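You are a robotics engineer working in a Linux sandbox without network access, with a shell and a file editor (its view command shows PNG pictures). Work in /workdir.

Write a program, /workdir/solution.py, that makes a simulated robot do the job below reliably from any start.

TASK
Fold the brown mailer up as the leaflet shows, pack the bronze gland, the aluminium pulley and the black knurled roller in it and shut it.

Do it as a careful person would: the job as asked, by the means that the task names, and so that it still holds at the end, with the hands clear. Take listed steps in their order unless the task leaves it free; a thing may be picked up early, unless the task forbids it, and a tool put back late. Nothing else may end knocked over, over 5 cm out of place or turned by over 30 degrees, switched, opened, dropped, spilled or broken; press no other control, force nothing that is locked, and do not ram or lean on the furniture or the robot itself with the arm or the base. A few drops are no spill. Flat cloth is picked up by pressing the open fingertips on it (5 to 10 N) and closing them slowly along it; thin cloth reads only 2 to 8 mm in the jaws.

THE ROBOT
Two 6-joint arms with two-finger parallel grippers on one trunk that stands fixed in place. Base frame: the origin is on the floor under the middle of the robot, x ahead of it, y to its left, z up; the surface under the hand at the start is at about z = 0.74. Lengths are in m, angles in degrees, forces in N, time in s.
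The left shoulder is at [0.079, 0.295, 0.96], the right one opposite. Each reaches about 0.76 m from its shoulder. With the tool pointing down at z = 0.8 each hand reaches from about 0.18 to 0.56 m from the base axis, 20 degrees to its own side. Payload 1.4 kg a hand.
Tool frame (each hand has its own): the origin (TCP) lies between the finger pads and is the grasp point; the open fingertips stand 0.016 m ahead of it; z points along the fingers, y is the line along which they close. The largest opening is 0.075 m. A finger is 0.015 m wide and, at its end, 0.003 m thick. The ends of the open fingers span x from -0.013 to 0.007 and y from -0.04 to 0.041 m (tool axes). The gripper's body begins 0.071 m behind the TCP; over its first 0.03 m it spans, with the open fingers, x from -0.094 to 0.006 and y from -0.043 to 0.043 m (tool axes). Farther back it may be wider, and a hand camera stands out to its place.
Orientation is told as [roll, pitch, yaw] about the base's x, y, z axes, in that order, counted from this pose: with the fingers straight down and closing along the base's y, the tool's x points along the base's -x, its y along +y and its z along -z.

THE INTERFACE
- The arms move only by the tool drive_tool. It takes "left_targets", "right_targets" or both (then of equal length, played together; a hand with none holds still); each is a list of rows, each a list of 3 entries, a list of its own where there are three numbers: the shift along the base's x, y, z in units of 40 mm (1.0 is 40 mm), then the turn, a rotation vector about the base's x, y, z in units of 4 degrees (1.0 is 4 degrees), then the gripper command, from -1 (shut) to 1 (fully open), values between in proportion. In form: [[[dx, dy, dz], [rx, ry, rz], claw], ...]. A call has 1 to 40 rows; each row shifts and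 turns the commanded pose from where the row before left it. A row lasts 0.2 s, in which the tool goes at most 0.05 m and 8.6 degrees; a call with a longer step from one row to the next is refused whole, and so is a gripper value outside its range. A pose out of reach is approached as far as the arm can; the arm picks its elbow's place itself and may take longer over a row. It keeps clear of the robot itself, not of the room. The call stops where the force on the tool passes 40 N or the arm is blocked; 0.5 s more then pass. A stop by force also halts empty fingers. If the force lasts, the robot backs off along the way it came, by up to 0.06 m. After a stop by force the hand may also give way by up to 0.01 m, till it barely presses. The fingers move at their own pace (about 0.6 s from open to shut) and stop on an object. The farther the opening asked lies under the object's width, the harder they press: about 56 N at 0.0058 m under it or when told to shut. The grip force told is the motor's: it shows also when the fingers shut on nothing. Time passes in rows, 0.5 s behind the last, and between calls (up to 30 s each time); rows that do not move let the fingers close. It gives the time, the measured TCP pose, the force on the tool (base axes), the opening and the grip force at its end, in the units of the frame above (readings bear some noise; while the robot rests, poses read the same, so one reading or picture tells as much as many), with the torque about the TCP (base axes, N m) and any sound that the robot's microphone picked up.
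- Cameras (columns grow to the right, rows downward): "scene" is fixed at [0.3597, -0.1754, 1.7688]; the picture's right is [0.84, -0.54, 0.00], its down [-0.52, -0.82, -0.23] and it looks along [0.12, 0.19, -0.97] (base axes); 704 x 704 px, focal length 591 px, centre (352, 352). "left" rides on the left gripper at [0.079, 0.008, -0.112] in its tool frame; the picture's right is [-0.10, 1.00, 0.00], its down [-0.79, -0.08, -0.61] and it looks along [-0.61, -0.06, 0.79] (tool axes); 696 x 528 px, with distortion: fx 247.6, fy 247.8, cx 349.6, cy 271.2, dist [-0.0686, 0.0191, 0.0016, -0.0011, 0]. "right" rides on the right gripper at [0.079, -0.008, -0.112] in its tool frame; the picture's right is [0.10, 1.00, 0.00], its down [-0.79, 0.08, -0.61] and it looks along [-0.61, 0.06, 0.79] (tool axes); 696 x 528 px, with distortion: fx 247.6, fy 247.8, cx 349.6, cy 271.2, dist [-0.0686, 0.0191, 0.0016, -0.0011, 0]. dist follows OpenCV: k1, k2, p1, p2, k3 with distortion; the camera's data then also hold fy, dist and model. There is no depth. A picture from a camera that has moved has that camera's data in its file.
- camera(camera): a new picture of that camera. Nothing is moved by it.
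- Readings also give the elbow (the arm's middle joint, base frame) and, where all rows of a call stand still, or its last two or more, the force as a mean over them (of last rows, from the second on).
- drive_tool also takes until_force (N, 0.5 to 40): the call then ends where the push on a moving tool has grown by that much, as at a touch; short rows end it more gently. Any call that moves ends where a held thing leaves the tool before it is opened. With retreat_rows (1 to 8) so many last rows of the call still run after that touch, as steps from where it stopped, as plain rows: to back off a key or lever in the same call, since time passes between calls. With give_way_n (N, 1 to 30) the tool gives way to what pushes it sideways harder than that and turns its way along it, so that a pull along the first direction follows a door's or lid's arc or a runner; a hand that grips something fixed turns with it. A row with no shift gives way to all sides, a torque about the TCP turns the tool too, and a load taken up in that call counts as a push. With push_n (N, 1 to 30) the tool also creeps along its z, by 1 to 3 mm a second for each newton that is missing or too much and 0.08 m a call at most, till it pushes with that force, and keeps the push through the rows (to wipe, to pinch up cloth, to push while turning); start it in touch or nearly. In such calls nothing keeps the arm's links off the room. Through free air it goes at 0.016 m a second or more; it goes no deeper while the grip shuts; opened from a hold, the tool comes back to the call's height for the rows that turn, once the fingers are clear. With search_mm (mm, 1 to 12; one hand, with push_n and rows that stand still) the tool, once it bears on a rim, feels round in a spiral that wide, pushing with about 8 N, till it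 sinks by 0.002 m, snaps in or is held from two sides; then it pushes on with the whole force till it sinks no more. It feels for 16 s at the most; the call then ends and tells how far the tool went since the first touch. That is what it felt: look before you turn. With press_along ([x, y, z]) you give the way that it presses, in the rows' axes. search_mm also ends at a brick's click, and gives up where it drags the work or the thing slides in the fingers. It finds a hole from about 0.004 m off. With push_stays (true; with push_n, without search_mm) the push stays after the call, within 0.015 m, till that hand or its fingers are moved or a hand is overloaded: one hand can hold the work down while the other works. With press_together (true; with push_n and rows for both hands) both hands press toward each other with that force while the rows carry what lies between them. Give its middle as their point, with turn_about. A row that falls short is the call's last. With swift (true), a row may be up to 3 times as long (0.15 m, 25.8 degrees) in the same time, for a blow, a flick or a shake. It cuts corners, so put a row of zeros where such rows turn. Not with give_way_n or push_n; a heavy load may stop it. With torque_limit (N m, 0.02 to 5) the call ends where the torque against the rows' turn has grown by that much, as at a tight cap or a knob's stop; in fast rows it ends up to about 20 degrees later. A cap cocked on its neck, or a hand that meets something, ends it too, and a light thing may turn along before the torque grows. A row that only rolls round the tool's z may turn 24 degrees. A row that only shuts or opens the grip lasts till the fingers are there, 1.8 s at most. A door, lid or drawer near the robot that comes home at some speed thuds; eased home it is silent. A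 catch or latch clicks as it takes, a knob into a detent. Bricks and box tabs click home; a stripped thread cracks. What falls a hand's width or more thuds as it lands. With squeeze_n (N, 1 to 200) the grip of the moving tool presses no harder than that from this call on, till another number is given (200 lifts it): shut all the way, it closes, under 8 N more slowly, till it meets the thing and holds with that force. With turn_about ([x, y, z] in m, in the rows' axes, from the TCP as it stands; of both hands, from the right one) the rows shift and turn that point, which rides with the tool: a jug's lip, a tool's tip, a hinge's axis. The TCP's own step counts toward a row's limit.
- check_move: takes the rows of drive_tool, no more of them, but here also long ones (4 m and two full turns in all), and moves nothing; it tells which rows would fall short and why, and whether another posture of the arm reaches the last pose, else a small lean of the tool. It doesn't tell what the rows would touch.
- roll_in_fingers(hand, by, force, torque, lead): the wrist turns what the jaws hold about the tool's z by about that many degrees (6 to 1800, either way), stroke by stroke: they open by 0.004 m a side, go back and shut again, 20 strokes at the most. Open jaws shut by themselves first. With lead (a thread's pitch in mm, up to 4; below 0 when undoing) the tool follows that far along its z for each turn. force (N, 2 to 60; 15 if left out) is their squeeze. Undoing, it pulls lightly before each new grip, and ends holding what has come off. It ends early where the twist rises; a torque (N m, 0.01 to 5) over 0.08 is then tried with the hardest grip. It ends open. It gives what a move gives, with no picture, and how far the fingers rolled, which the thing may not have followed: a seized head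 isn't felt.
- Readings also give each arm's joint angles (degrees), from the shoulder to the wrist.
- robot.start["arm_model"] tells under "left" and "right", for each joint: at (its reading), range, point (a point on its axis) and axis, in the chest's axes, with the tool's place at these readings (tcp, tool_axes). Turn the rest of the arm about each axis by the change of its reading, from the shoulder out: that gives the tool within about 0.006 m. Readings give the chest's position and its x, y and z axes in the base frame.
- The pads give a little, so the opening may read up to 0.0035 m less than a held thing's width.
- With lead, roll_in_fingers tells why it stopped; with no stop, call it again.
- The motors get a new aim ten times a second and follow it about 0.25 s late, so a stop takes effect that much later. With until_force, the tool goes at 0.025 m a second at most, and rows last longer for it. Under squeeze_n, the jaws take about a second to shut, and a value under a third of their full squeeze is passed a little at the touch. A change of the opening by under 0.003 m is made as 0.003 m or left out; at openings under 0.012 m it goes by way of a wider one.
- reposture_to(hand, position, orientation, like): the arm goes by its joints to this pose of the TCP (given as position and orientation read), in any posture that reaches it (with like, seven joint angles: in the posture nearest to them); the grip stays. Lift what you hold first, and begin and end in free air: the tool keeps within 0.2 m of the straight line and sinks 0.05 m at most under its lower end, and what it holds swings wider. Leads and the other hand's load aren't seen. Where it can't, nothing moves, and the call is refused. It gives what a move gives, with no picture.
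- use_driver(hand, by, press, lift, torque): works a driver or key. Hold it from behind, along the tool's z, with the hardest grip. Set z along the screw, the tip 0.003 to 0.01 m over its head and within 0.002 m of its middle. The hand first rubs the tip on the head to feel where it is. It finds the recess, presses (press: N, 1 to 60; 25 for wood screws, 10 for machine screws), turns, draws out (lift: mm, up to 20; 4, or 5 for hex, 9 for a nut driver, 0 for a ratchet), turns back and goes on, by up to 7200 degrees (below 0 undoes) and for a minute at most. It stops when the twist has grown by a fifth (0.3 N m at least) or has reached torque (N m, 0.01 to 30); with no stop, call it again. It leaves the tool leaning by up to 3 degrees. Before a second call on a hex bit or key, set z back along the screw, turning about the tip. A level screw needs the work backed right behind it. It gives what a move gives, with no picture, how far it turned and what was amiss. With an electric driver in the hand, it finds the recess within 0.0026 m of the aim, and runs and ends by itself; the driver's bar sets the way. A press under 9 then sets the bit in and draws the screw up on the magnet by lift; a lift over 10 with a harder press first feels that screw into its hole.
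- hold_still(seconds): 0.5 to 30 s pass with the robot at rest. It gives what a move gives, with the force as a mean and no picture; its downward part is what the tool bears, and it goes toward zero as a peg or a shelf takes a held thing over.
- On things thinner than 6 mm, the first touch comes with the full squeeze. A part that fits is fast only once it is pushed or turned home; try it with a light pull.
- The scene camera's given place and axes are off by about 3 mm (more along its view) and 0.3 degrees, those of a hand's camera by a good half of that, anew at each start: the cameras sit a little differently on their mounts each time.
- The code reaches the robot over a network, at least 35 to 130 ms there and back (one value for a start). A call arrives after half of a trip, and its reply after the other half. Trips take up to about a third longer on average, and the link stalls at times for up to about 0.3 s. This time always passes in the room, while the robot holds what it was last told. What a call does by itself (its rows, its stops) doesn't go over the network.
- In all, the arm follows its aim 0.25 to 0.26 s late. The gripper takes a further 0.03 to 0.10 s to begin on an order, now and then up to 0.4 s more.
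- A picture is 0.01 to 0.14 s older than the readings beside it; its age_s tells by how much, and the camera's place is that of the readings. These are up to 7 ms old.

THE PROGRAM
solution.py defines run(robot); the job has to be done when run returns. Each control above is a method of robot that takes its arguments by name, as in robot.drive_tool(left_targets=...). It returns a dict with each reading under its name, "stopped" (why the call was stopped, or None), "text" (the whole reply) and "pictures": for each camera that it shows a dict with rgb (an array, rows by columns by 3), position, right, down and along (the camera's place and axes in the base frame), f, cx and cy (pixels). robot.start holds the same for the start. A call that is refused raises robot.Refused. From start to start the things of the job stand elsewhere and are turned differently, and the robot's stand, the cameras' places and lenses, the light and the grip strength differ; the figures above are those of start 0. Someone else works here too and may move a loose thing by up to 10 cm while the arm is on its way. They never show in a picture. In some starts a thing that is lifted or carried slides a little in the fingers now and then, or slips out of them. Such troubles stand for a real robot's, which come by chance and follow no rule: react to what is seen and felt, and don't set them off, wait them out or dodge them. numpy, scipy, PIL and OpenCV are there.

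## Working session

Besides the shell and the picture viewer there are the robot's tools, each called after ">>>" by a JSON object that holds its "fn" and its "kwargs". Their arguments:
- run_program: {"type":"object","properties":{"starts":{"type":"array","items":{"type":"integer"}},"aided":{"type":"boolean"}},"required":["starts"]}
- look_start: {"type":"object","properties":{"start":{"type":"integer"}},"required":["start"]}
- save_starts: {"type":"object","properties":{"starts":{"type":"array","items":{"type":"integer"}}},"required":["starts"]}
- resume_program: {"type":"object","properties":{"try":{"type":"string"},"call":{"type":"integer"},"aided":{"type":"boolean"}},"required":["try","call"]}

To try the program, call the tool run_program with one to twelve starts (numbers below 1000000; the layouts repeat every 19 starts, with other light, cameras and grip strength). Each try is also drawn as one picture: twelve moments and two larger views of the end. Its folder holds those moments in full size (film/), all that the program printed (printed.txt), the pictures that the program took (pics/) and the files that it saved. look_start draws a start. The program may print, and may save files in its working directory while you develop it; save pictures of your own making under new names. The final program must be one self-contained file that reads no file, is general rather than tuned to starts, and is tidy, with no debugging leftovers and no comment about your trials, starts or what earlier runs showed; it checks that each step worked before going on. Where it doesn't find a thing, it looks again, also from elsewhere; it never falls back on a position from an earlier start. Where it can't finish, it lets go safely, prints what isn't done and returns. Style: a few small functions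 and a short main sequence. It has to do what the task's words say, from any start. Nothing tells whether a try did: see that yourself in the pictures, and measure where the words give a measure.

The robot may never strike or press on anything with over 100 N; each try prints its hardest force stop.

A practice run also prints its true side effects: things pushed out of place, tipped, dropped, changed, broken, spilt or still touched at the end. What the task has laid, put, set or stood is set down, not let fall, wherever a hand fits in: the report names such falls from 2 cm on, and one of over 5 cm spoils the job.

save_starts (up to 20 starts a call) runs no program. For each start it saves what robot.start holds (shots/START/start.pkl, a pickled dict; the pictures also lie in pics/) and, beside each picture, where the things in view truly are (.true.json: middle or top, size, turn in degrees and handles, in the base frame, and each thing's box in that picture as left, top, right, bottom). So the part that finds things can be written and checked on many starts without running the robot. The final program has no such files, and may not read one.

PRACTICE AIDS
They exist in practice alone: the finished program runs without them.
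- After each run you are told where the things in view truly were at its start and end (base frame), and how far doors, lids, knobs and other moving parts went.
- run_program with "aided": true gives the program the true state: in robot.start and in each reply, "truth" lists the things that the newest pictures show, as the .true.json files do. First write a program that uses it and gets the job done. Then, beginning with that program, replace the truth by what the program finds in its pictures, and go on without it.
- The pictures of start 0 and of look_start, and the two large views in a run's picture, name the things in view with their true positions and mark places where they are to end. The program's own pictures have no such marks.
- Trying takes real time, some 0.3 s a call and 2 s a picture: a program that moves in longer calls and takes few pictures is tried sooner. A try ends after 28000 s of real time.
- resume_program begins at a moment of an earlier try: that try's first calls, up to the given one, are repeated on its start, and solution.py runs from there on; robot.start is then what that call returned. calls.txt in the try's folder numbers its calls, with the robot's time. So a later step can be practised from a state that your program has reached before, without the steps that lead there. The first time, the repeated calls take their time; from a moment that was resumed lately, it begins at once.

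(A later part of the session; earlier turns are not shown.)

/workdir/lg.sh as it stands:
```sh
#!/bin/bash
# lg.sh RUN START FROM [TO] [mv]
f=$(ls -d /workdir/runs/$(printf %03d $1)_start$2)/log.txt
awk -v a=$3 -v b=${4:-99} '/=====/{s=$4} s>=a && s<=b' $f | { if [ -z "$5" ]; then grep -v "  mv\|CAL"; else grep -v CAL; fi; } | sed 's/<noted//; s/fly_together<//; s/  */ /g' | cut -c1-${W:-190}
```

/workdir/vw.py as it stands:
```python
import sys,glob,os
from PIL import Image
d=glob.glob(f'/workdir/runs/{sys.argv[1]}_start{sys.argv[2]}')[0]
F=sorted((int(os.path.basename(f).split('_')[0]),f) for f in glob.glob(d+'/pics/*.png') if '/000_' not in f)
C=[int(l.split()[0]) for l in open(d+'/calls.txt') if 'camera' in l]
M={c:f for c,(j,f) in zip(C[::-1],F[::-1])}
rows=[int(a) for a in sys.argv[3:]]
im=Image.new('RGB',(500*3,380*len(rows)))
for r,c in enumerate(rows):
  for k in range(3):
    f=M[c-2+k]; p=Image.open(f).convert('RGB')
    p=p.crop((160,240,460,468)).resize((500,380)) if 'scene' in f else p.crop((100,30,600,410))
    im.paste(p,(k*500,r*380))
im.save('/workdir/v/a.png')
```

```bash
cd /workdir && cat src/g_shut.py
```

```text
# ---------------------------------------------------------------- packing

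Berth = namedtuple("Berth", "x y tilt end flank height")
BERTHS = dict(zip(PARTS, (Berth(-24, 19, 38, -46, 15, 13), Berth(24, 18, 38, 42, 25, 11), Berth(-1, -14, 26, 0, 21, 11))))


def exit_path(side, aim):
    x, y, _ = aim.point
    return [Aim(vec(x, y - 8, 75), aim.axes), Aim(vec(side * 40, -50, 110), aim.axes)]


def put_in(rig, part):
    """Carry a part into the open mailer and set it down. Returns where, if it stayed in the hand all the way."""
    berth = BERTHS[part]
    side, tilt, foot_in_hand = pick_up(rig, part, berth.tilt)
    if abs(tilt - berth.tilt) > 4:
        set_aside(rig, part, side, tilt)
        side, tilt, foot_in_hand = pick_up(rig, part, berth.tilt)
    down = Aim(vec(berth.x, berth.y, CARD), lean(side, 0, tilt), foot_in_hand)
    del rig.feet[part]
    rig.move(side, rig.here(side).by(0, 0, 10), Aim(vec(side * 190, -20, 45), down.axes), pace=30)
    rig.move(side, Aim(vec(side * 150, -20, 105), down.axes), down.by(0, -12, 98), down.by(0, 0, 50), pace=30)
    rig.settle(side, down.by(0, 0, 22), slack=20)
    rig.move(side, down.pushing(0, 0, -2.5), pace=4)
    held = holds(rig, side, part)
    rig.jaws(side, 2 * part.radius + 7)
    rig.fly(side, down.by(0, 0, 30), pace=12)
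    rig.fly(side, *exit_path(side, rig.here(side)), pace=25)
    return down.point if held else None


def peek(rig, side):
    """A hand's picture of the open mailer from straight above."""
    beside, over = (Aim(vec(side * x, y, z), lean(side, 0, 6, 90), opening=0) for x, y, z in ((190, -55, 150), (-10, -30, 115)))
    rig.fly(side, beside, over)
    view = rig.view(side)
    rig.fly(side, beside)
    stand_by(rig, [side])
    return view


def seen_inside(rig, part, felt):
    """Where a part is seen in the mailer, along with those packed before it. Failing that, where the hand felt it last."""
    stand_by(rig)
    frame, due, views = frame_of(rig.look()), PARTS[:PARTS.index(part) + 1], []
    floor = place(frame @ pose(up(CARD - TABLE_Z)), grid(np.arange(-70, 71, 3.0), np.arange(-33, 34, 3.0)).reshape(-1, 3))
    for side in (None, *SIDES):
        views.append(peek(rig, side) if side else rig.views[0])
        found = find_parts(views, floor, 0.5, due)
        if len(found) == len(due):
            return place(np.linalg.inv(frame), found[part])
    return felt


def shove(rig, berth, foot):
    """Push a part by its flank along the mailer's floor, to make room for the next. Returns where to."""
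    way, y = np.sign(berth.end), np.clip(foot[1], 0, 22)
    start = Aim(vec(foot[0] - way * (berth.flank + 11), y, berth.height), lean(LEFT, 0, berth.tilt), opening=0)
    end = start.by(berth.end - foot[0] + 8 * way, 0, 0)
    rig.fly(LEFT, Aim(vec(-150, -40, 125), start.axes, opening=0), *exit_path(LEFT, start)[::-1], start.by(0, 0, 25), pace=25)
    rig.settle(LEFT, start.by(0, 0, 18), slack=20)
    rig.fly(LEFT, start, pace=5, trust=0.7)
    rig.move(LEFT, start, end.pushing(way, 0, 0), pace=5)
    rig.fly(LEFT, end.by(-6 * way, 0, 20), *exit_path(LEFT, end), pace=15)
    return vec(berth.end, y, CARD)


def pack(rig, part):
    """Put a part in the mailer. One that slips has to turn up either on the table or in the mailer."""
    berth, foot = BERTHS[part], None
    for _ in range(4):
        if foot is None:
            foot = seen_inside(rig, part, put_in(rig, part) if is_found(rig, part) else None)
    require(foot is not None, f"the {part.name} does not get into the mailer")
    for _ in range(3):
        if np.sign(berth.end) * (berth.end - foot[0]) > 10:
            foot = seen_inside(rig, part, shove(rig, berth, foot))


# ---------------------------------------------------------------- the lid

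def lid_grip(side):
    return Aim(vec(side * 72, 53, 128), lean(side, 68, 0, 90))


def hold_lid(rig, side):
    rig.fly(side, Aim(vec(side * 210, 10, 150), lean(side, 40, 10, 45), opening=34), lid_grip(side).back(95), lid_grip(side).back(40))
    rig.settle(side, lid_grip(side))
    require(rig.jaws(side, 0, 45) > 1.0, "the fingers missed the lid")
    rig.move(side, lid_grip(side).pushing(0, 0, -8))
    rig.look()


def release_sideways(rig, side, aim, opening):
    rig.move(side, aim, pace=25)
    rig.jaws(side, opening)
    rig.fly(side, aim.back(100), pace=18)


def fold_flap(rig):
    def arc(angle, x=45):
        point = on_panel("flap", (x, 271.5, interp(angle, (0, 90), (-7, -3))), angle, 0, 90)
        return Aim(point, lean(RIGHT, interp(angle, (0, 90), (62, 52)), interp(angle, (60, 125), (0, 45))), opening=0)

    target = fold_for(75)
    for _ in range(3):
        start = rig.mailer["flap"] - 25
        if start > 42:
            return
        rig.fly(RIGHT, Aim(vec(200, 20, 200), arc(0).axes, opening=0), arc(start, 170), arc(start))
        sweep(rig, RIGHT, arc, stages(start, target, 20), 1.5, 6)
        rig.wait(DWELL)
        rig.fly(RIGHT, *map(arc, stages(target, 45, 20)), arc(45, 170), pace=25)
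        target = min(target + (75 - rig.look({"flap": 75})["flap"]) / KEPT_SHARE, 145)
    raise Failed("the flap does not stay folded")


def wing_pinch(side, angle=0):
    """Both a folded wing and the lid between the fingers, with the lid at an angle."""
    grip = Aim(vec(side * 57, 51, 114.5), lean(side, interp(angle, (15, 60), (70, 72)), 0, 90))
    return grip.carried(about((0, 54, 67.5), turn("x", angle)))


def fold_wing(rig, side, opening=58):
    """Sweep a wing round with one finger of the open hand, then pinch it to the lid."""
    name = f"{SIDES[side]} wing"

    def arc(angle):
        point = on_panel(name, (side * 127, interp(angle, (0, 90), (162.5, 168.5)), -4), angle, 0, 90)
        axes = lean(side, 70, 0, 90, interp(angle, (0, 90), (10, 0)))
        return Aim(point, axes, (0, side * (opening / 2 + 1), 0), opening=opening)

    rig.fly(side, arc(0).by(side * 73, -8, 40), arc(0).by(side * 58, 14, 15), arc(0).by(0, 14, 0))
    rig.move(side, *[arc(angle).pushing(*(2.5 * unit(arc(angle + 1).point - arc(angle).point))) for angle in range(0, 141, 20)], pace=12)
    rig.move(side, wing_pinch(side), pace=8)
    require(rig.jaws(side, 0, 28) > 4, f"the {name} is not between the fingers")
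    rig.move(side, wing_pinch(side).pushing(0, 0, -8))
    rig.look({name: 172}, 4)


def crease_lid(rig):
    """Bend the lid forward by its pinched wings, so that it will shut without pushing the mailer away."""
    def bent(side, angle, force):
        push = force * turn("x", angle) @ (0, -1, 0) - up(interp(angle, (0, 40), (5, 1)))
        return wing_pinch(side, angle).pushing(*push)

    rig.together({side: [bent(side, angle, 1) for angle in (10, 20, 30, 40, 48)] for side in SIDES})
    rig.wait(DWELL)
    rest = rest_after(48)
    rig.together({side: [bent(side, 38, 0), wing_pinch(side, rest)] for side in SIDES})
    for side in SIDES:
        rig.jaws(side, 44)
    rig.fly_together({side: [wing_pinch(side, rest).back(100)] for side in SIDES}, 15)
    rig.look({"lid": rest, **{f"{word} wing": rest_after(172) for word in SIDES.values()}}, 4)


def fold_lid_parts(rig):
    """Fold the flap and the wings while one hand or the other holds the lid."""
    hold_lid(rig, LEFT)
    fold_flap(rig)
    fold_wing(rig, RIGHT)
    release_sideways(rig, LEFT, lid_grip(LEFT), 30)
    fold_wing(rig, LEFT)
    crease_lid(rig)
    require(min(rig.mailer[f"{word} wing"] for word in SIDES.values()) > 88, "a wing does not stay folded")


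def square_wings(rig):
    """Ease the wings, which were folded too far, back out till they stand nearly square to the lid."""
    def arc(side, angle):
        point = on_panel(wings[side], (side * 144, 178, 4), angle, rig.mailer["lid"], 90)
        return Aim(point, lean(side, 0, 58, 90, -50), (6, 0, -14), opening=0)

    wings = {side: f"{word} wing" for side, word in SIDES.items()}
    outside, sides = {side: arc(side, 118).by(side * 75, -48, 38) for side in SIDES}, SIDES
    rig.fly_together({side: [outside[side], arc(side, 118).by(0, -28, 5)] for side in SIDES}, 20, trust=0.6)
    for angle in (101, 96):
        if sides:
            rig.together({side: [arc(side, 118).by(0, -3, 0), arc(side, angle)] for side in sides}, 7)
            rig.together({side: [arc(side, angle).by(-8 * side, -27, 5)] for side in sides}, 12)
            seen = rig.look({wings[side]: 96 for side in sides}, 6)
            sides = [side for side in sides if seen[wings[side]] > 98]
    rig.fly_together({side: [outside[side]] for side in SIDES}, 20)


def on_lid(angle, x=-15):
    """The left fingertip on the outside of the lid. At first it rubs down the lid, which keeps the mailer from sliding."""
    axes = lean(LEFT, interp(angle, (0, 50, 90), (62, 50, 35)), interp(angle, (50, 90), (0, 10)), 0, interp(angle, (0, 40), (4, 0)))
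    point = (x, interp(angle, (20, 50), (216, 205)), -interp(angle, (50, 90), (7, 3)))
    return Aim(on_panel("lid", point, angle, 90), axes, opening=0)


def pressing_lid(angle, force):
    return on_lid(angle).pushing(*(force * turn("x", angle) @ (0, -1, 0)))


def lower_lid(rig):
    """Push the lid down as far as lets the flap pass over the front wall. The mailer may slide before the finger."""
    for _ in range(3):
        start = min(rig.mailer["lid"], 45)
        sweep(rig, LEFT, on_lid, (start, (start + 50) / 2, 50), 0.5, 3)
        if rig.look({"lid": 47}, 5, drift=8)["lid"] > 43.5:
            return
    raise Failed("the lid does not go down")


def tuck_flap(rig, aside):
    """Guide the flap in behind the front wall with the right hand, while the left pushes the lid on."""
    def on_flap(angle, lid=50, gap=4):
        return Aim(on_panel("flap", (20, 266.5, -gap), angle, lid, 90), lean(RIGHT, 46, 11, 90, 8))

    flap = rig.mailer["flap"]
    rig.move(RIGHT, on_flap(flap - 9, gap=28)._replace(axes=aside.axes), on_flap(flap - 5, gap=12), pace=20)
    sweep(rig, RIGHT, on_flap, stages(flap - 10, 112, 14), 1, 5)
    rig.together({RIGHT: [on_flap(112, 54).pushing(0, 3, 0)], LEFT: [pressing_lid(54, 2)]}, 8)
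    rig.move(LEFT, *[pressing_lid(angle, 2.5) for angle in (58, 62, 68)], pace=8)
    rig.fly(RIGHT, Aim(vec(35, -70, 95), on_flap(112).axes), aside, pace=20)
    require(rig.look({"lid": 63, "flap": 107}, 5)["flap"] > 92, "the flap does not go in behind the front wall")


def shut(rig):
    start, aside = min(rig.mailer["lid"], 45), Aim(vec(180, -60, 150), lean(RIGHT, 48, 0, 90), opening=0)
    rig.fly_together({LEFT: [Aim(vec(-190, 50, 160), lean(LEFT, 58, 10, 0, 10), opening=0), on_lid(start - 18, -110), on_lid(start - 12)],
                      RIGHT: [aside]})
    if rig.mailer["lid"] < 65:
        lower_lid(rig)
        tuck_flap(rig, aside)
    rig.move(LEFT, *[pressing_lid(angle, 4) for angle in (68, 75, 83, 90)], pressing_lid(90, 12), pace=8)
    rig.wait(DWELL)
    rig.fly(LEFT, on_lid(90), on_lid(90).by(-15, 0, 60), pace=20)
    stand_by(rig)
    rig.wait(DWELL)
    require(is_shut(rig), "the lid does not stay shut")


def is_shut(rig):
    """Do the pictures fit a shut lid better than one that is ajar?"""
    seen = rig.look({"lid": 91, "flap": 89}, 0.5)
    options = [{**seen, "lid": lid, "flap": flap} for lid, flap in ((91, 89), (83, 97), (72, 106), (80, 76), (55, 76))]
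    rig.mailer = max(options, key=lambda option: agreement(rig.views, option)[1])
    return rig.mailer is options[0]
```

```bash
cd /workdir && python3 vw.py 121 340 638 646 && ls runs | tail -3 && ls runs/*121*/ | head -20
```

```text
121_start341
121_start342
121_start343
runs/121_start332/:
calls.txt
film
film.png
log.txt
pics
printed.txt
solution.py
states.pkl

runs/121_start333/:
calls.txt
film
film.png
log.txt
pics
printed.txt
solution.py
states.pkl
```

View /workdir/v/a.png

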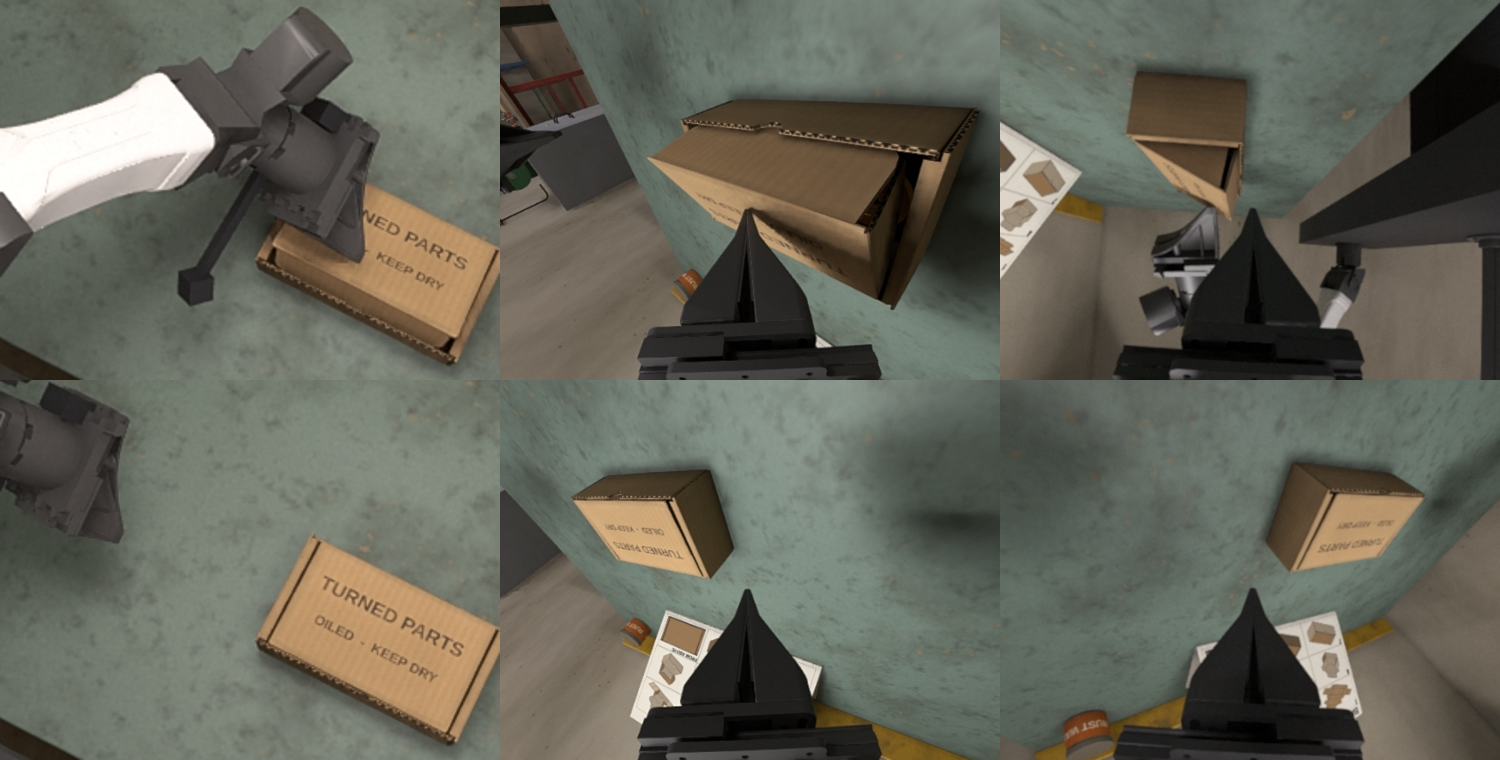

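```bash
cd /workdir && for s in 332 333 334 335 336 337 338 339 340 341 342 343; do echo "$s $(./lg.sh 121 $s 20 20 mv | grep -E 'mv move<shut l' | cut -c1-120)  $(./lg.sh 121 $s 20 20 mv | grep is_shut | cut -d' ' -f10-)"; done; tail -30 runs/121_start340/log.txt | cut -c1-260; cat runs/121_start340/printed.txt | tail -5
```

```text
332 [660 t995] mv move<shut l [-15. -31. 70.5] e[-4.2 -2.5 -5.1] F[ 0. -0. -12.] a[-1.5 0.2 0.2]   5.5 -0. ] sh0.97 F=88 B=92 Lid=91 Fl=89 lt=90(86) lw=92 rw=95(93) 
333 [653 t936] mv move<shut l [-15. -31. 70.5] e[-3.6 0.4 -4.9] F[ 0. -0. -12.] a[-0.5 2.1 0.9]   -0.1] sh0.98 F=89 B=92 Lid=91 Fl=89 lw=92 rt=90(86) ri=90(94) rw=93 
334 [632 t900] mv move<shut l [-15. -31. 70.5] e[-5.1 -3. -6.4] F[ 0. -0. -12.] a[-1.4 1.5 0.2]   2.3 -8.8 -0. ] sh0.98 F=89 B=92 Lid=91 Fl=89 lt=90(87) lw=91 rw=96 
335 [680 t972] mv move<shut l [-15. -31. 70.5] e[-4.1 1.6 -4.5] F[ 0. -0. -12.] a[-0.2 2.5 1. ]   2.9 -0.1] sh0.98 F=88 B=91 Lid=91 Fl=89 lw=96 rw=99 
336 [660 t927] mv move<shut l [-15. -31. 70.5] e[-2.2 -2. -4. ] F[ 0. -0. -12.] a[-1.4 0.6 0.1]   2.9 0. ] sh0.98 F=89 B=92 Lid=91 Fl=89 lw=99 rw=94 
337 [684 t962] mv move<shut l [-15. -31. 70.5] e[-5.5 -2. -5.3] F[ 0. -0. -12.] a[-1.3 0.7 0.5]   -1.3 -0.3] sh0.97 F=88 B=92 Lid=91 Fl=89 lt=90(83) li=90(96) lw=90 rw=98 
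338 [718 t1037] mv move<shut l [-15. -31. 70.5] e[-3.5 -1.9 -5.7] F[ 0. -0. -12.] a[-1.2 1.5 0.5]   -0.3] sh0.98 F=89 B=92 Lid=91 Fl=89 lw=99 rw=98(96) 
339 [641 t893] mv move<shut l [-15. -31. 70.5] e[-2.6 2.5 -4.5] F[ 0. -0. -12.] a[-0.5 0.8 0.2]   2.6 -1.4 -0. ] sh0.98 F=89 B=92 Lid=91 Fl=89 lw=92 rw=95 
340 [639 t913] mv move<shut l [-15. -31. 70.5] e[-3.9 -0.9 -2.1] F[ 0. -0. -12.] a[-1.6 -0. 0.3]   0.3] sh0.98 F=92(89) B=92 Lid=91(87) Fl=89(92) lw=98 rw=95 
341 [620 t938] mv move<shut l [-15. -31. 70.5] e[-2.5 -1.2 -5.2] F[ 0. -0. -12.] a[-0.8 0.9 0.4]   -0.1] sh0.98 F=88 B=92 Lid=91 Fl=89 lt=90(85) li=90(95) lw=91 rw=96 
342 [663 t936] mv move<shut l [-15. -31. 70.5] e[-3.8 -0.2 -4.2] F[ 0. -0. -12.] a[-0.1 2. 1.4]   0.1] sh0.98 F=89 B=92 Lid=91 Fl=89 lt=90(84) li=90(95) lw=98 rt=90(85) ri=90(95) rw=96(98) 
343 [662 t925] mv move<shut l [-15. -31. 70.5] e[-3.7 -0.5 -4.5] F[ 0. -0. -12.] a[-0.9 0.9 0.2]   -0.7] sh0.96 F=87(89) B=93(91) Lid=91 Fl=89 lw=97(95) rw=93 
[603 t869] ===== 19 set the wings square 
[604 t872]   mv fly_together<square_wings l [-56.7 -37.9 112.9] e[-1.6 -0.3  0.3] r [ 56.7 -37.9 112.9] e[1.8 1.2 2.7] 
[605 t874]   mv square_wings<noted l [-72.2 -16.3 105.8] e[ 1.9 -0.9 -2.6] r [ 72.2 -16.3 105.8] e[-2.   0.2 -1.3] 
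[606 t875]   mv square_wings<noted l [-64.2 -43.3 110.8] e[ 0.6  1.8 -1.4] r [ 64.2 -43.3 110.8] e[-0.6  1.8 -0.9] 
[610 t877] LOOK square_wings<noted [405.7   4.9 -91.7] [5.7 7.9 0.3]  sh0.90 F=88(90) B=91 Lid=20 Fl=78 lw=99 rw=95 
[611 t880]   mv square_wings<noted l [-77.1 -18.5 103.2] e[ 1.5 -0.3 -3.1] 
[612 t881]   mv square_wings<noted l [-69.1 -45.5 108.2] e[ 1.2  0.8 -2.4] 
[616 t882] LOOK square_wings<noted [405.5   4.8 -91.8] [5.5 7.8 0.2]  sh0.91 F=88(90) B=90 Lid=20 Fl=78 lw=99 rw=95 
[617 t884]   mv fly_together<square_wings l [-131.7  -57.9  145.9] e[3.9 1.  0.8] r [131.7 -57.9 145.9] e[-3.3  1.9  1. ] 
[617 t884] ===== 20 shut the lid 
[618 t890]   mv fly_together<shut l [-15.   47.8 163.6] e[-0.2  1.7 -1.4] r [180. -60. 150.] e[-1.5 -0.2 -0.8] 
[619 t891]   mv move<sweep l [-15.   28.  160.2] e[-0.   0.4 -2.8] F[ 0.  -0.5 -0.2] a[-0.5 -0.5 -0. ] 
[620 t892]   mv move<sweep l [-15.    6.9 146.8] e[0.7 4.  0.9] F[ 0.  -0.3 -0.3] a[ 0.4 -1.1  0.2] 
[621 t893]   mv move<sweep l [-15.4  -8.1 128.6] e[1.2 3.5 2.6] F[ 0.  -0.7 -0.9] a[ 0.4 -1.3 -0.1] 
[622 t894]   mv move<sweep l [-15.9  -7.8 128.4] e[1.5 2.  1. ] F[ 0.  -1.2 -1.5] a[ 0.3 -1.1 -0.2] 
[626 t895] LOOK lower_lid<shut [407.4   3.9 -91.8] [7.4 6.9 0.2]  sh0.96 F=89 B=92 Lid=47 Fl=78 lw=99 rw=95 
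[627 t898]   mv move<tuck_flap r [ 20.  -67.9 122. ] e[-0.6  0.1 -1.3] 
[628 t900]   mv move<sweep r [ 20.  -61.3 111.4] e[-1.9 -0.7  0.3] F[ 0.   0.6 -0.8] a[ 0.2  0.1 -0.2] 
[629 t900]   mv move<sweep r [ 21.2 -56.  105.3] e[-0.2 -2.6 -1.8] F[ 0.   0.8 -0.8] a[-0.4 -0.1 -0.1] 
[630 t901]   mv move<sweep r [ 20.6 -48.8 101.5] e[ 0.4 -3.5 -2.4] F[-0.   1.  -0.7] a[-0.6  0.   0. ] 
[631 t902]   mv move<sweep r [ 20.  -41.6  98.8] e[ 0.7 -4.  -3.3] F[ 0.   1.4 -0.6] a[-0.6 -0.3 -0.2] 
[632 t903]   mv tuck_flap<shut r [ 20.  -44.6  89.1] e[0.4 3.9 1.3] F[0. 3. 0.] a[ 0.6 -0.1 -0.8] l [-15.  -10.9 122.8] e[0.6 0.9 2. ] F[ 0.  -1.2 -1.6] a[-0.3 -1.2 -0.2] 
[633 t904]   mv move<tuck_flap l [-15.  -22.9 104.2] e[2.5 5.9 4.8] F[ 0.  -0.9 -2.3] a[ 0.7 -1.3  0.1] 
[634 t907]   mv fly_together<fly r [180. -60. 150.] e[-2.5 -2.1 -0.8] 
[638 t909] LOOK tuck_flap<shut [407.8   3.9 -90.9] [6.8 7.9 0.1]  sh0.89 F=91(90) B=92 Lid=50(63) Fl=103(106) lw=98 rw=95 
[639 t913]   mv move<shut l [-15.  -31.   70.5] e[-3.9 -0.9 -2.1] F[  0.  -0. -12.] a[-1.6 -0.   0.3] 
[641 t921]   mv fly_together<fly l [-30.  -31.  130.5] e[ 2.  -2.5 -3.8] 
[642 t924]   mv fly_together<stand_by l [-235.  -20.  160.] e[ 2.  -1.6 -4.8] r [235. -20. 160.] e[-3.2 -0.5  0.1] 
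[646 t931] LOOK is_shut<shut [409.5   3.6 -90.7] [8.5 7.6 0.3]  sh0.98 F=92(89) B=92 Lid=91(87) Fl=89(92) lw=98 rw=95 
[646 t931] END 
ALL DONE
t 931
```

```bash
cd /workdir && cat src/c_arms.py src/d_rig.py src/h_main.py
```

```text
# ---------------------------------------------------------------- the arms

JOINTS = [0, 1, 3, 4, 5, 6]
JOINT_STIFFNESS = vec(80, 80, 80, 10, 10, 10)
ERROR_SPREAD = np.repeat([2.0, 10.0, 1.5, 0.2], [6, 3, 3, 3])
FULL_OPENING = 75.0
NOTHING = np.zeros(3)


class Aim(namedtuple("Aim", "point axes at force twist opening", defaults=(NOTHING, NOTHING, NOTHING, None))):
    """The point `at` of the tool, counted from between the fingertips, goes to `point` and pushes there."""

    def by(self, *shift):
        return self._replace(point=self.point + vec(*shift))

    def back(self, distance):
        return self.by(*(-distance * self.axes[:, 2]))

    def pushing(self, *force):
        return self._replace(force=vec(*force))

    def opened(self, opening):
        return self._replace(opening=opening)

    def carried(self, motion):
        return self._replace(point=place(motion, self.point), axes=motion[:3, :3] @ self.axes)


def lean(side, out=0.0, back=0.0, yaw=0.0, swing=0.0):
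    """Tool axes in the mailer's frame.

    The jaws close along X at yaw 0 and along Y at yaw 90. The hand then leans out to its side and back
    toward the robot, and swings its fingers round toward the lid.
    """
    return turn("z", -side * swing) @ turn("x", back) @ turn("y", side * out) @ turn("z", 90 + side * yaw) @ TOOL_DOWN


def block(xs, ys, zs):
    return [(x, y, z) for x in xs for y in ys for z in zs]


def link(start, end, radius):
    along = unit(end - start)
    across = unit(np.cross(along, (0.3, 0.5, 0.8)))
    corners = block((-radius, radius), (-radius, radius), (-radius, np.linalg.norm(end - start) + radius))
    return solid(place(pose(start, np.c_[across, np.cross(along, across), along]), corners))


class Arm:
    """One arm: its readings, what it was last told, and how its readings differ from the truth."""

    def __init__(self, name, start):
        model = start["arm_model"][name]
        self.name = name
        self.pivots, self.axes, self.zero = (np.array(model[key])[JOINTS] for key in ("point", "axis", "at"))
        self.tool = pose(1000 * np.array(model["tcp"]), np.array(model["tool_axes"]).T) @ pose(up(TIP))
        self.chest = pose(1000 * np.array(start["chest position"]))
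        self.errors, self.sightings, self.loaded = np.zeros(15), [], False
        self.sag, self.sag_known = np.zeros(6), False
        self.read(start)
        self.told, self.told_opening = self.reading, min(self.opening, FULL_OPENING)

    def read(self, reply):
        axes = Rotation.from_euler("xyz", reply[f"{self.name}_orientation"], degrees=True).as_matrix() @ TOOL_DOWN
        self.reading = pose(1000 * np.array(reply[f"{self.name}_position"]), axes) @ pose(up(TIP))
        self.angles = np.array(reply[f"{self.name}_joint angles"])[JOINTS]
        self.opening, self.grip = 1000 * reply[f"{self.name}_opening"], reply[f"{self.name}_grip_force"]

    def chain(self, angles):
        """Points on the joints' axes, the axes, and the pose of the fingertips."""
        frame, pivots, axes = self.chest, [], []
        for pivot, axis, angle in zip(1000 * self.pivots, self.axes, angles - self.zero):
            pivots.append(place(frame, pivot))
            axes.append(frame[:3, :3] @ axis)
            frame = frame @ about(pivot, turn(axis, angle))
        return np.array(pivots), np.array(axes), frame @ self.tool

    def jacobian(self, angles):
        pivots, axes, tip = self.chain(angles)
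        return np.r_[np.cross(np.radians(axes), tip[:3, 3] - pivots).T, axes.T], tip

    def solve(self, target, angles):
        for _ in range(20):
            slope, tip = self.jacobian(angles)
            miss = difference(tip, target)
            if np.abs(miss).max() < 0.2:
                break
            change = np.linalg.solve(slope.T @ slope + 1e-3 * np.eye(6), slope.T @ miss)
            angles = angles + change * min(1, 25 / np.abs(change).max())
        return angles

    def flexed(self, angles, change):
        return self.chain(angles + change)[2] @ np.linalg.inv(self.chain(angles)[2])

    def correction(self, angles, errors):
        """From read to true poses. The errors are six joint offsets, the base's shift and the camera's mount."""
        return pose(errors[6:9]) @ self.flexed(angles, errors[:6])

    def tip(self):
        return self.correction(self.angles, self.errors) @ self.reading

    def camera(self, given, angles, errors):
        return self.correction(angles, errors) @ given @ nudged(np.eye(4), errors[9:])

    def calibrate(self, given, seen, information):
        """Fit the errors to all sightings so far: camera poses as they were given and as they were seen."""
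        spread = np.linalg.inv(information + 1e-4 * np.eye(6)) + np.diag(np.repeat([0.4, 0.12], 3) ** 2)
        self.sightings.append((given, self.angles, seen, np.linalg.cholesky(np.linalg.inv(spread)).T))

        def misses(errors):
            each = [weight @ difference(self.camera(g, angles, errors), s) for g, angles, s, weight in self.sightings]
            return np.concatenate([miss / (1 + miss @ miss / 60) ** 0.25 for miss in each] + [errors / ERROR_SPREAD])

        self.errors = least_squares(misses, self.errors, x_scale=ERROR_SPREAD, ftol=1e-4).x

    def order(self, aim, frame, angles):
        """The pose to ask for so that the soft arm holds an aim, and its joint angles there."""
        target = frame @ pose(aim.point, aim.axes) @ pose(-vec(*aim.at))
        angles = self.solve(target, angles)
        force, twist = frame[:3, :3] @ aim.force, frame[:3, :3] @ aim.twist
        slope = self.jacobian(angles)[0]
        moment = np.cross(target[:3, :3] @ vec(*aim.at), force) / 1000 + twist
        give = np.degrees((np.degrees(slope[:3].T @ force) / 1000 + slope[3:].T @ moment) / JOINT_STIFFNESS)
        read_angles = angles - self.errors[:6]
        wanted = np.linalg.inv(self.correction(read_angles, self.errors)) @ target
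        return nudged(self.flexed(read_angles, give) @ wanted, self.sag), angles

    def solids(self, from_outside):
        """Rough shapes of the hand and, for other cameras than its own, of the arm."""
        gap = self.opening / 2
        parts = [block((-6, 6), (s * gap, s * (gap + 2)), [0]) + block((-90, 6), (s * gap, s * (gap + 30)), (-71, -87))
                 for s in SIDES]
        parts += [block((-95, 8), (-58, 58), (-84, -118)), block((-74, -14), (-30, 30), (-118, -216))]
        if from_outside:
            parts.append(block((-20, 100), (-14, 14), (-120, -150)))
        solids = [solid(place(self.tip(), part), 7 if from_outside else 3) for part in parts]
        if from_outside:
            pivots, axes, _ = self.chain(self.angles)
            solids += [link(pivots[i], pivots[i + 1], 42) for i in (1, 2, 3)] + [link(pivots[4], pivots[4] + 15 * axes[4], 40)]
        return solids


# ---------------------------------------------------------------- the robot as a whole

TABLE = on_table(0, 0)
TIP_TO_TCP = pose(up(-TIP))
UNLIMITED = 200


def in_rows(start, keys, pace):
    """Keyframes cut into steps that one row can take. Each is a dict of side -> (pose, opening)."""
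    rows = []
    for key in keys:
        steps = {side: difference(start[side] @ TIP_TO_TCP, goal @ TIP_TO_TCP) for side, (goal, _) in key.items()}
        count = 1 + int(max(max(length(step[:3]) / pace, length(step[3:]) / 8) for step in steps.values()))
        for share in np.arange(1, count + 1) / count:
            rows.append({side: (nudged(start[side] @ TIP_TO_TCP, share * steps[side]) @ pose(up(TIP)), key[side][1]) for side in key})
        start = {side: goal for side, (goal, _) in key.items()}
    return rows


class Rig:
    """The robot, with what is known of its arms and cameras, of the mailer, the parts and the room.

    Aims are in the mailer's frame unless another is given.
    """

    def __init__(self, robot):
        self.robot = robot
        self.arms = {side: Arm(name, robot.start) for side, name in SIDES.items()}
        self.tables = {camera: table_colour(picture) for camera, picture in robot.start["pictures"].items()}
        self.scene = camera_pose(robot.start["pictures"]["scene"])
        self.mailer, self.views, self.room, self.feet = flat_mailer(), [], None, {}
        self.locked, self.clicks, self.swaying = set(), 0, False

    def call(self, control, **arguments):
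        try:
            reply = getattr(self.robot, control)(**arguments)
        except self.robot.Refused as refusal:
            raise Failed(f"the robot refused a move: {refusal}")
        for arm in self.arms.values():
            arm.read(reply)
        self.clicks += reply["text"].count("click")
        self.swaying = control == "drive_tool"
        return reply

    def play(self, rows, **options):
        """Play rows of poses in one call, keeping track of the commands. Returns the row it ended in, if that was early."""
        before = {side: (arm.told, arm.reading) for side, arm in self.arms.items()}
        targets = {side: [] for side in rows[0]}
        for row in rows:
            for side, (goal, opening) in row.items():
                arm = self.arms[side]
                step = difference(arm.told @ TIP_TO_TCP, goal @ TIP_TO_TCP).round(4)
                targets[side].append([list(step[:3] / 40), list(step[3:] / 4), float(2 * opening / FULL_OPENING - 1)])
                arm.told, arm.told_opening = goal, opening
        reply = self.call("drive_tool", **{f"{SIDES[side]}_targets": targets[side] for side in targets}, **options)
        if reply["stopped"]:
            for side, arm in self.arms.items():
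                arm.told = arm.reading if length(difference(before[side][0], arm.told)) > 0.1 else before[side][1]
                arm.sag_known = False
            require("held thing left" in reply["stopped"], reply["stopped"])
            return int(re.search(r"row (\d+)", reply["stopped"])[1])
        short = re.search(r"(left|right) hand out of reach.*?row (\d+)", reply["text"])
        if short:
            for side, (goal, _) in rows[int(short[2]) - 1].items():
                arm = self.arms[side]
                arm.told = nudged(arm.reading, arm.sag) if arm.name == short[1] and not arm.loaded else goal
            return int(short[2])

    def drive(self, rows, **options):
        """Drive along rows of poses. After a harmless stop or a row out of reach, the hands take up their way again."""
        held = {side: (arm.told, arm.told_opening) for side, arm in self.arms.items()}
        while rows:
            ended = self.play(rows[:40], **options)
            if not ended:
                rows = rows[40:]
            while ended:
                goal, rows = rows[min(ended, len(rows) - 1)], rows[ended + 1:]
                start = {side: arm.told for side, arm in self.arms.items()}
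                ended = self.play(in_rows(start, [{**held, **goal}], 15)[:40]) and min(len(rows), 1)

    def together(self, paths, pace=10, frame=None, **options):
        """Move hands through lists of aims, in step. The pace is in mm a row."""
        keys = [{} for _ in range(max(map(len, paths.values())))]
        for side, aims in paths.items():
            arm = self.arms[side]
            angles, opening = arm.angles, arm.told_opening
            for number, key in enumerate(keys):
                aim = aims[min(number, len(aims) - 1)]
                goal, angles = arm.order(aim, frame_of(self.mailer) if frame is None else frame, angles)
                opening = opening if aim.opening is None else aim.opening
                key[side], arm.loaded = (goal, opening), length(aim.force) > 3
        self.drive(in_rows({side: self.arms[side].told for side in paths}, keys, pace), **options)

    def move(self, side, *aims, **options):
        self.together({side: aims}, **options)

    def fly_together(self, paths, pace=30, frame=None, trust=0.15):
        """Move to places in free air, and learn how far the arms come to rest from their commands."""
        self.together(paths, pace, frame)
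        for arm in (self.arms[side] for side in paths if trust):
            surprise = difference(arm.reading, arm.told) - arm.sag
            arm.sag += surprise * (trust if arm.sag_known and length(surprise) < 14 else 0.8)
            arm.sag_known = True

    def fly(self, side, *aims, **options):
        self.fly_together({side: aims}, **options)

    def settle(self, side, aim, frame=None, slack=6):
        """Come to rest exactly at a place in free air."""
        for _ in range(4):
            self.fly(side, aim, pace=15, frame=frame, trust=0.8)
            miss = self.here(side, aim.at, frame).point - aim.point
            if length(miss[:2]) < 1.2:
                return
        require(length(miss) < slack, f"the {SIDES[side]} hand does not get to its place")

    def here(self, side, at=NOTHING, frame=None):
        """The aim that a hand holds now."""
        tip = np.linalg.inv(frame_of(self.mailer) if frame is None else frame) @ self.arms[side].tip()
        return Aim(place(tip, at), tip[:3, :3], at)

    def jaws(self, side, opening, squeeze=UNLIMITED):
        """Open or shut a hand where it stands. Returns the opening that it gets to."""
        self.drive([{side: (self.arms[side].told, opening)}] * 3, squeeze_n=squeeze)
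        return self.arms[side].opening

    def wait(self, seconds):
        self.call("hold_still", seconds=seconds)

    def view(self, side=None):
        """A new picture from a hand's camera or, with no side, from the scene camera."""
        if self.swaying:
            self.wait(0.8)
        camera = SIDES.get(side, "scene")
        picture = self.robot.camera(camera=camera)["pictures"][camera]
        hiding = [shape for other, arm in self.arms.items() for shape in arm.solids(other != side)]
        if side is None:
            return View(picture, self.tables[camera], self.scene, (1, 0.05), hiding)
        arm = self.arms[side]
        corrected = arm.camera(camera_pose(picture), arm.angles, arm.errors)
        return View(picture, self.tables[camera], corrected, (5, 1.5) if arm.loaded else (1, 0.3), hiding)

    def look(self, expected=None, doubt=12.0, drift=3.0, sides=SIDES):
        """Bring the mailer up to date. Creases that have moved are given with their likely angles. Returns it."""
        views, expected = [self.view()] + [self.view(side) for side in sides], expected or {}
        guess = {**self.mailer, **expected}
        spreads = {name: 0.01 if name in self.locked else doubt if name in expected else 2.0 for name in CREASES}
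        for reach in (drift, 16.0, 55.0):
            for view in views:
                view.pose = view.given
            found = fit_mailer(views, guess, {**spreads, "x": reach, "y": reach, "yaw": 1 + reach / 4})
            if agreement(views, found)[1] > 0.62:
                self.mailer, self.views = found, views
                return found
        raise Failed("the mailer does not look as it should")


# ---------------------------------------------------------------- the job

def let_go(rig):
    """Take all pressure off, open the hands and bring them clear, as far as that goes."""
    for side, arm in rig.arms.items():
        with suppress(Failed):
            here = rig.here(side)
            rig.move(side, here, pace=25)
            rig.jaws(side, min(arm.opening + 45, FULL_OPENING) if arm.opening > 2 else 0)
            rig.fly(side, here.back(35).by(0, 0, 45), here.back(70).by(0, 0, max(45, 120 - here.point[2])), pace=18)
    if rig.mailer["back"] < 20 or abs(wrap(rig.mailer["yaw"] - STATION["yaw"])) < 30:
        with suppress(Failed):
            stand_by(rig)


def attempt(rig, step, *arguments, tries=3):
    """Do a step; after a failure let go, look anew and try again. Returns what went wrong in the end, if anything."""
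    trouble = None
    for _ in range(tries):
        try:
            if trouble and rig.views:
                rig.look({name: rig.mailer[name] for name in CREASES}, 4, drift=16)
            step(rig, *arguments)
            return None
        except Failed as failure:
            trouble = failure
        let_go(rig)
    return trouble


STEPS = [
    ("find the mailer", find_blank),
    ("measure the arms", calibrate),
    *[(f"put the {part.name} aside", park, part) for part in PARTS],
    ("turn the mailer", slide_sideways),
    ("lift the flap", lift_flap),
    ("raise the back wall", raise_back),
    ("fold the front wall", fold_front),
    ("turn the mailer back", carry),
    ("fold the back wall", fold_back),
    *[(f"fold the {SIDES[side]} ears", fold_ears, side) for side in (LEFT, RIGHT)],
    *[(f"roll in the {SIDES[side]} wall", close_side, side) for side in (RIGHT, LEFT)],
    *[(f"pack the {part.name}", pack, part) for part in PARTS],
    ("fold the flap and the wings", fold_lid_parts),
    ("set the wings square", square_wings),
    ("shut the lid", shut),
]


def run(robot):
    rig = Rig(robot)
    for number, (_, step, *arguments) in enumerate(STEPS):
        trouble = attempt(rig, step, *arguments)
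        if trouble:
            print(f"Stopped because {trouble}. Not done:", "; ".join(name for name, *_ in STEPS[number:]))
            return
    print("The mailer is folded, packed and shut.")
```

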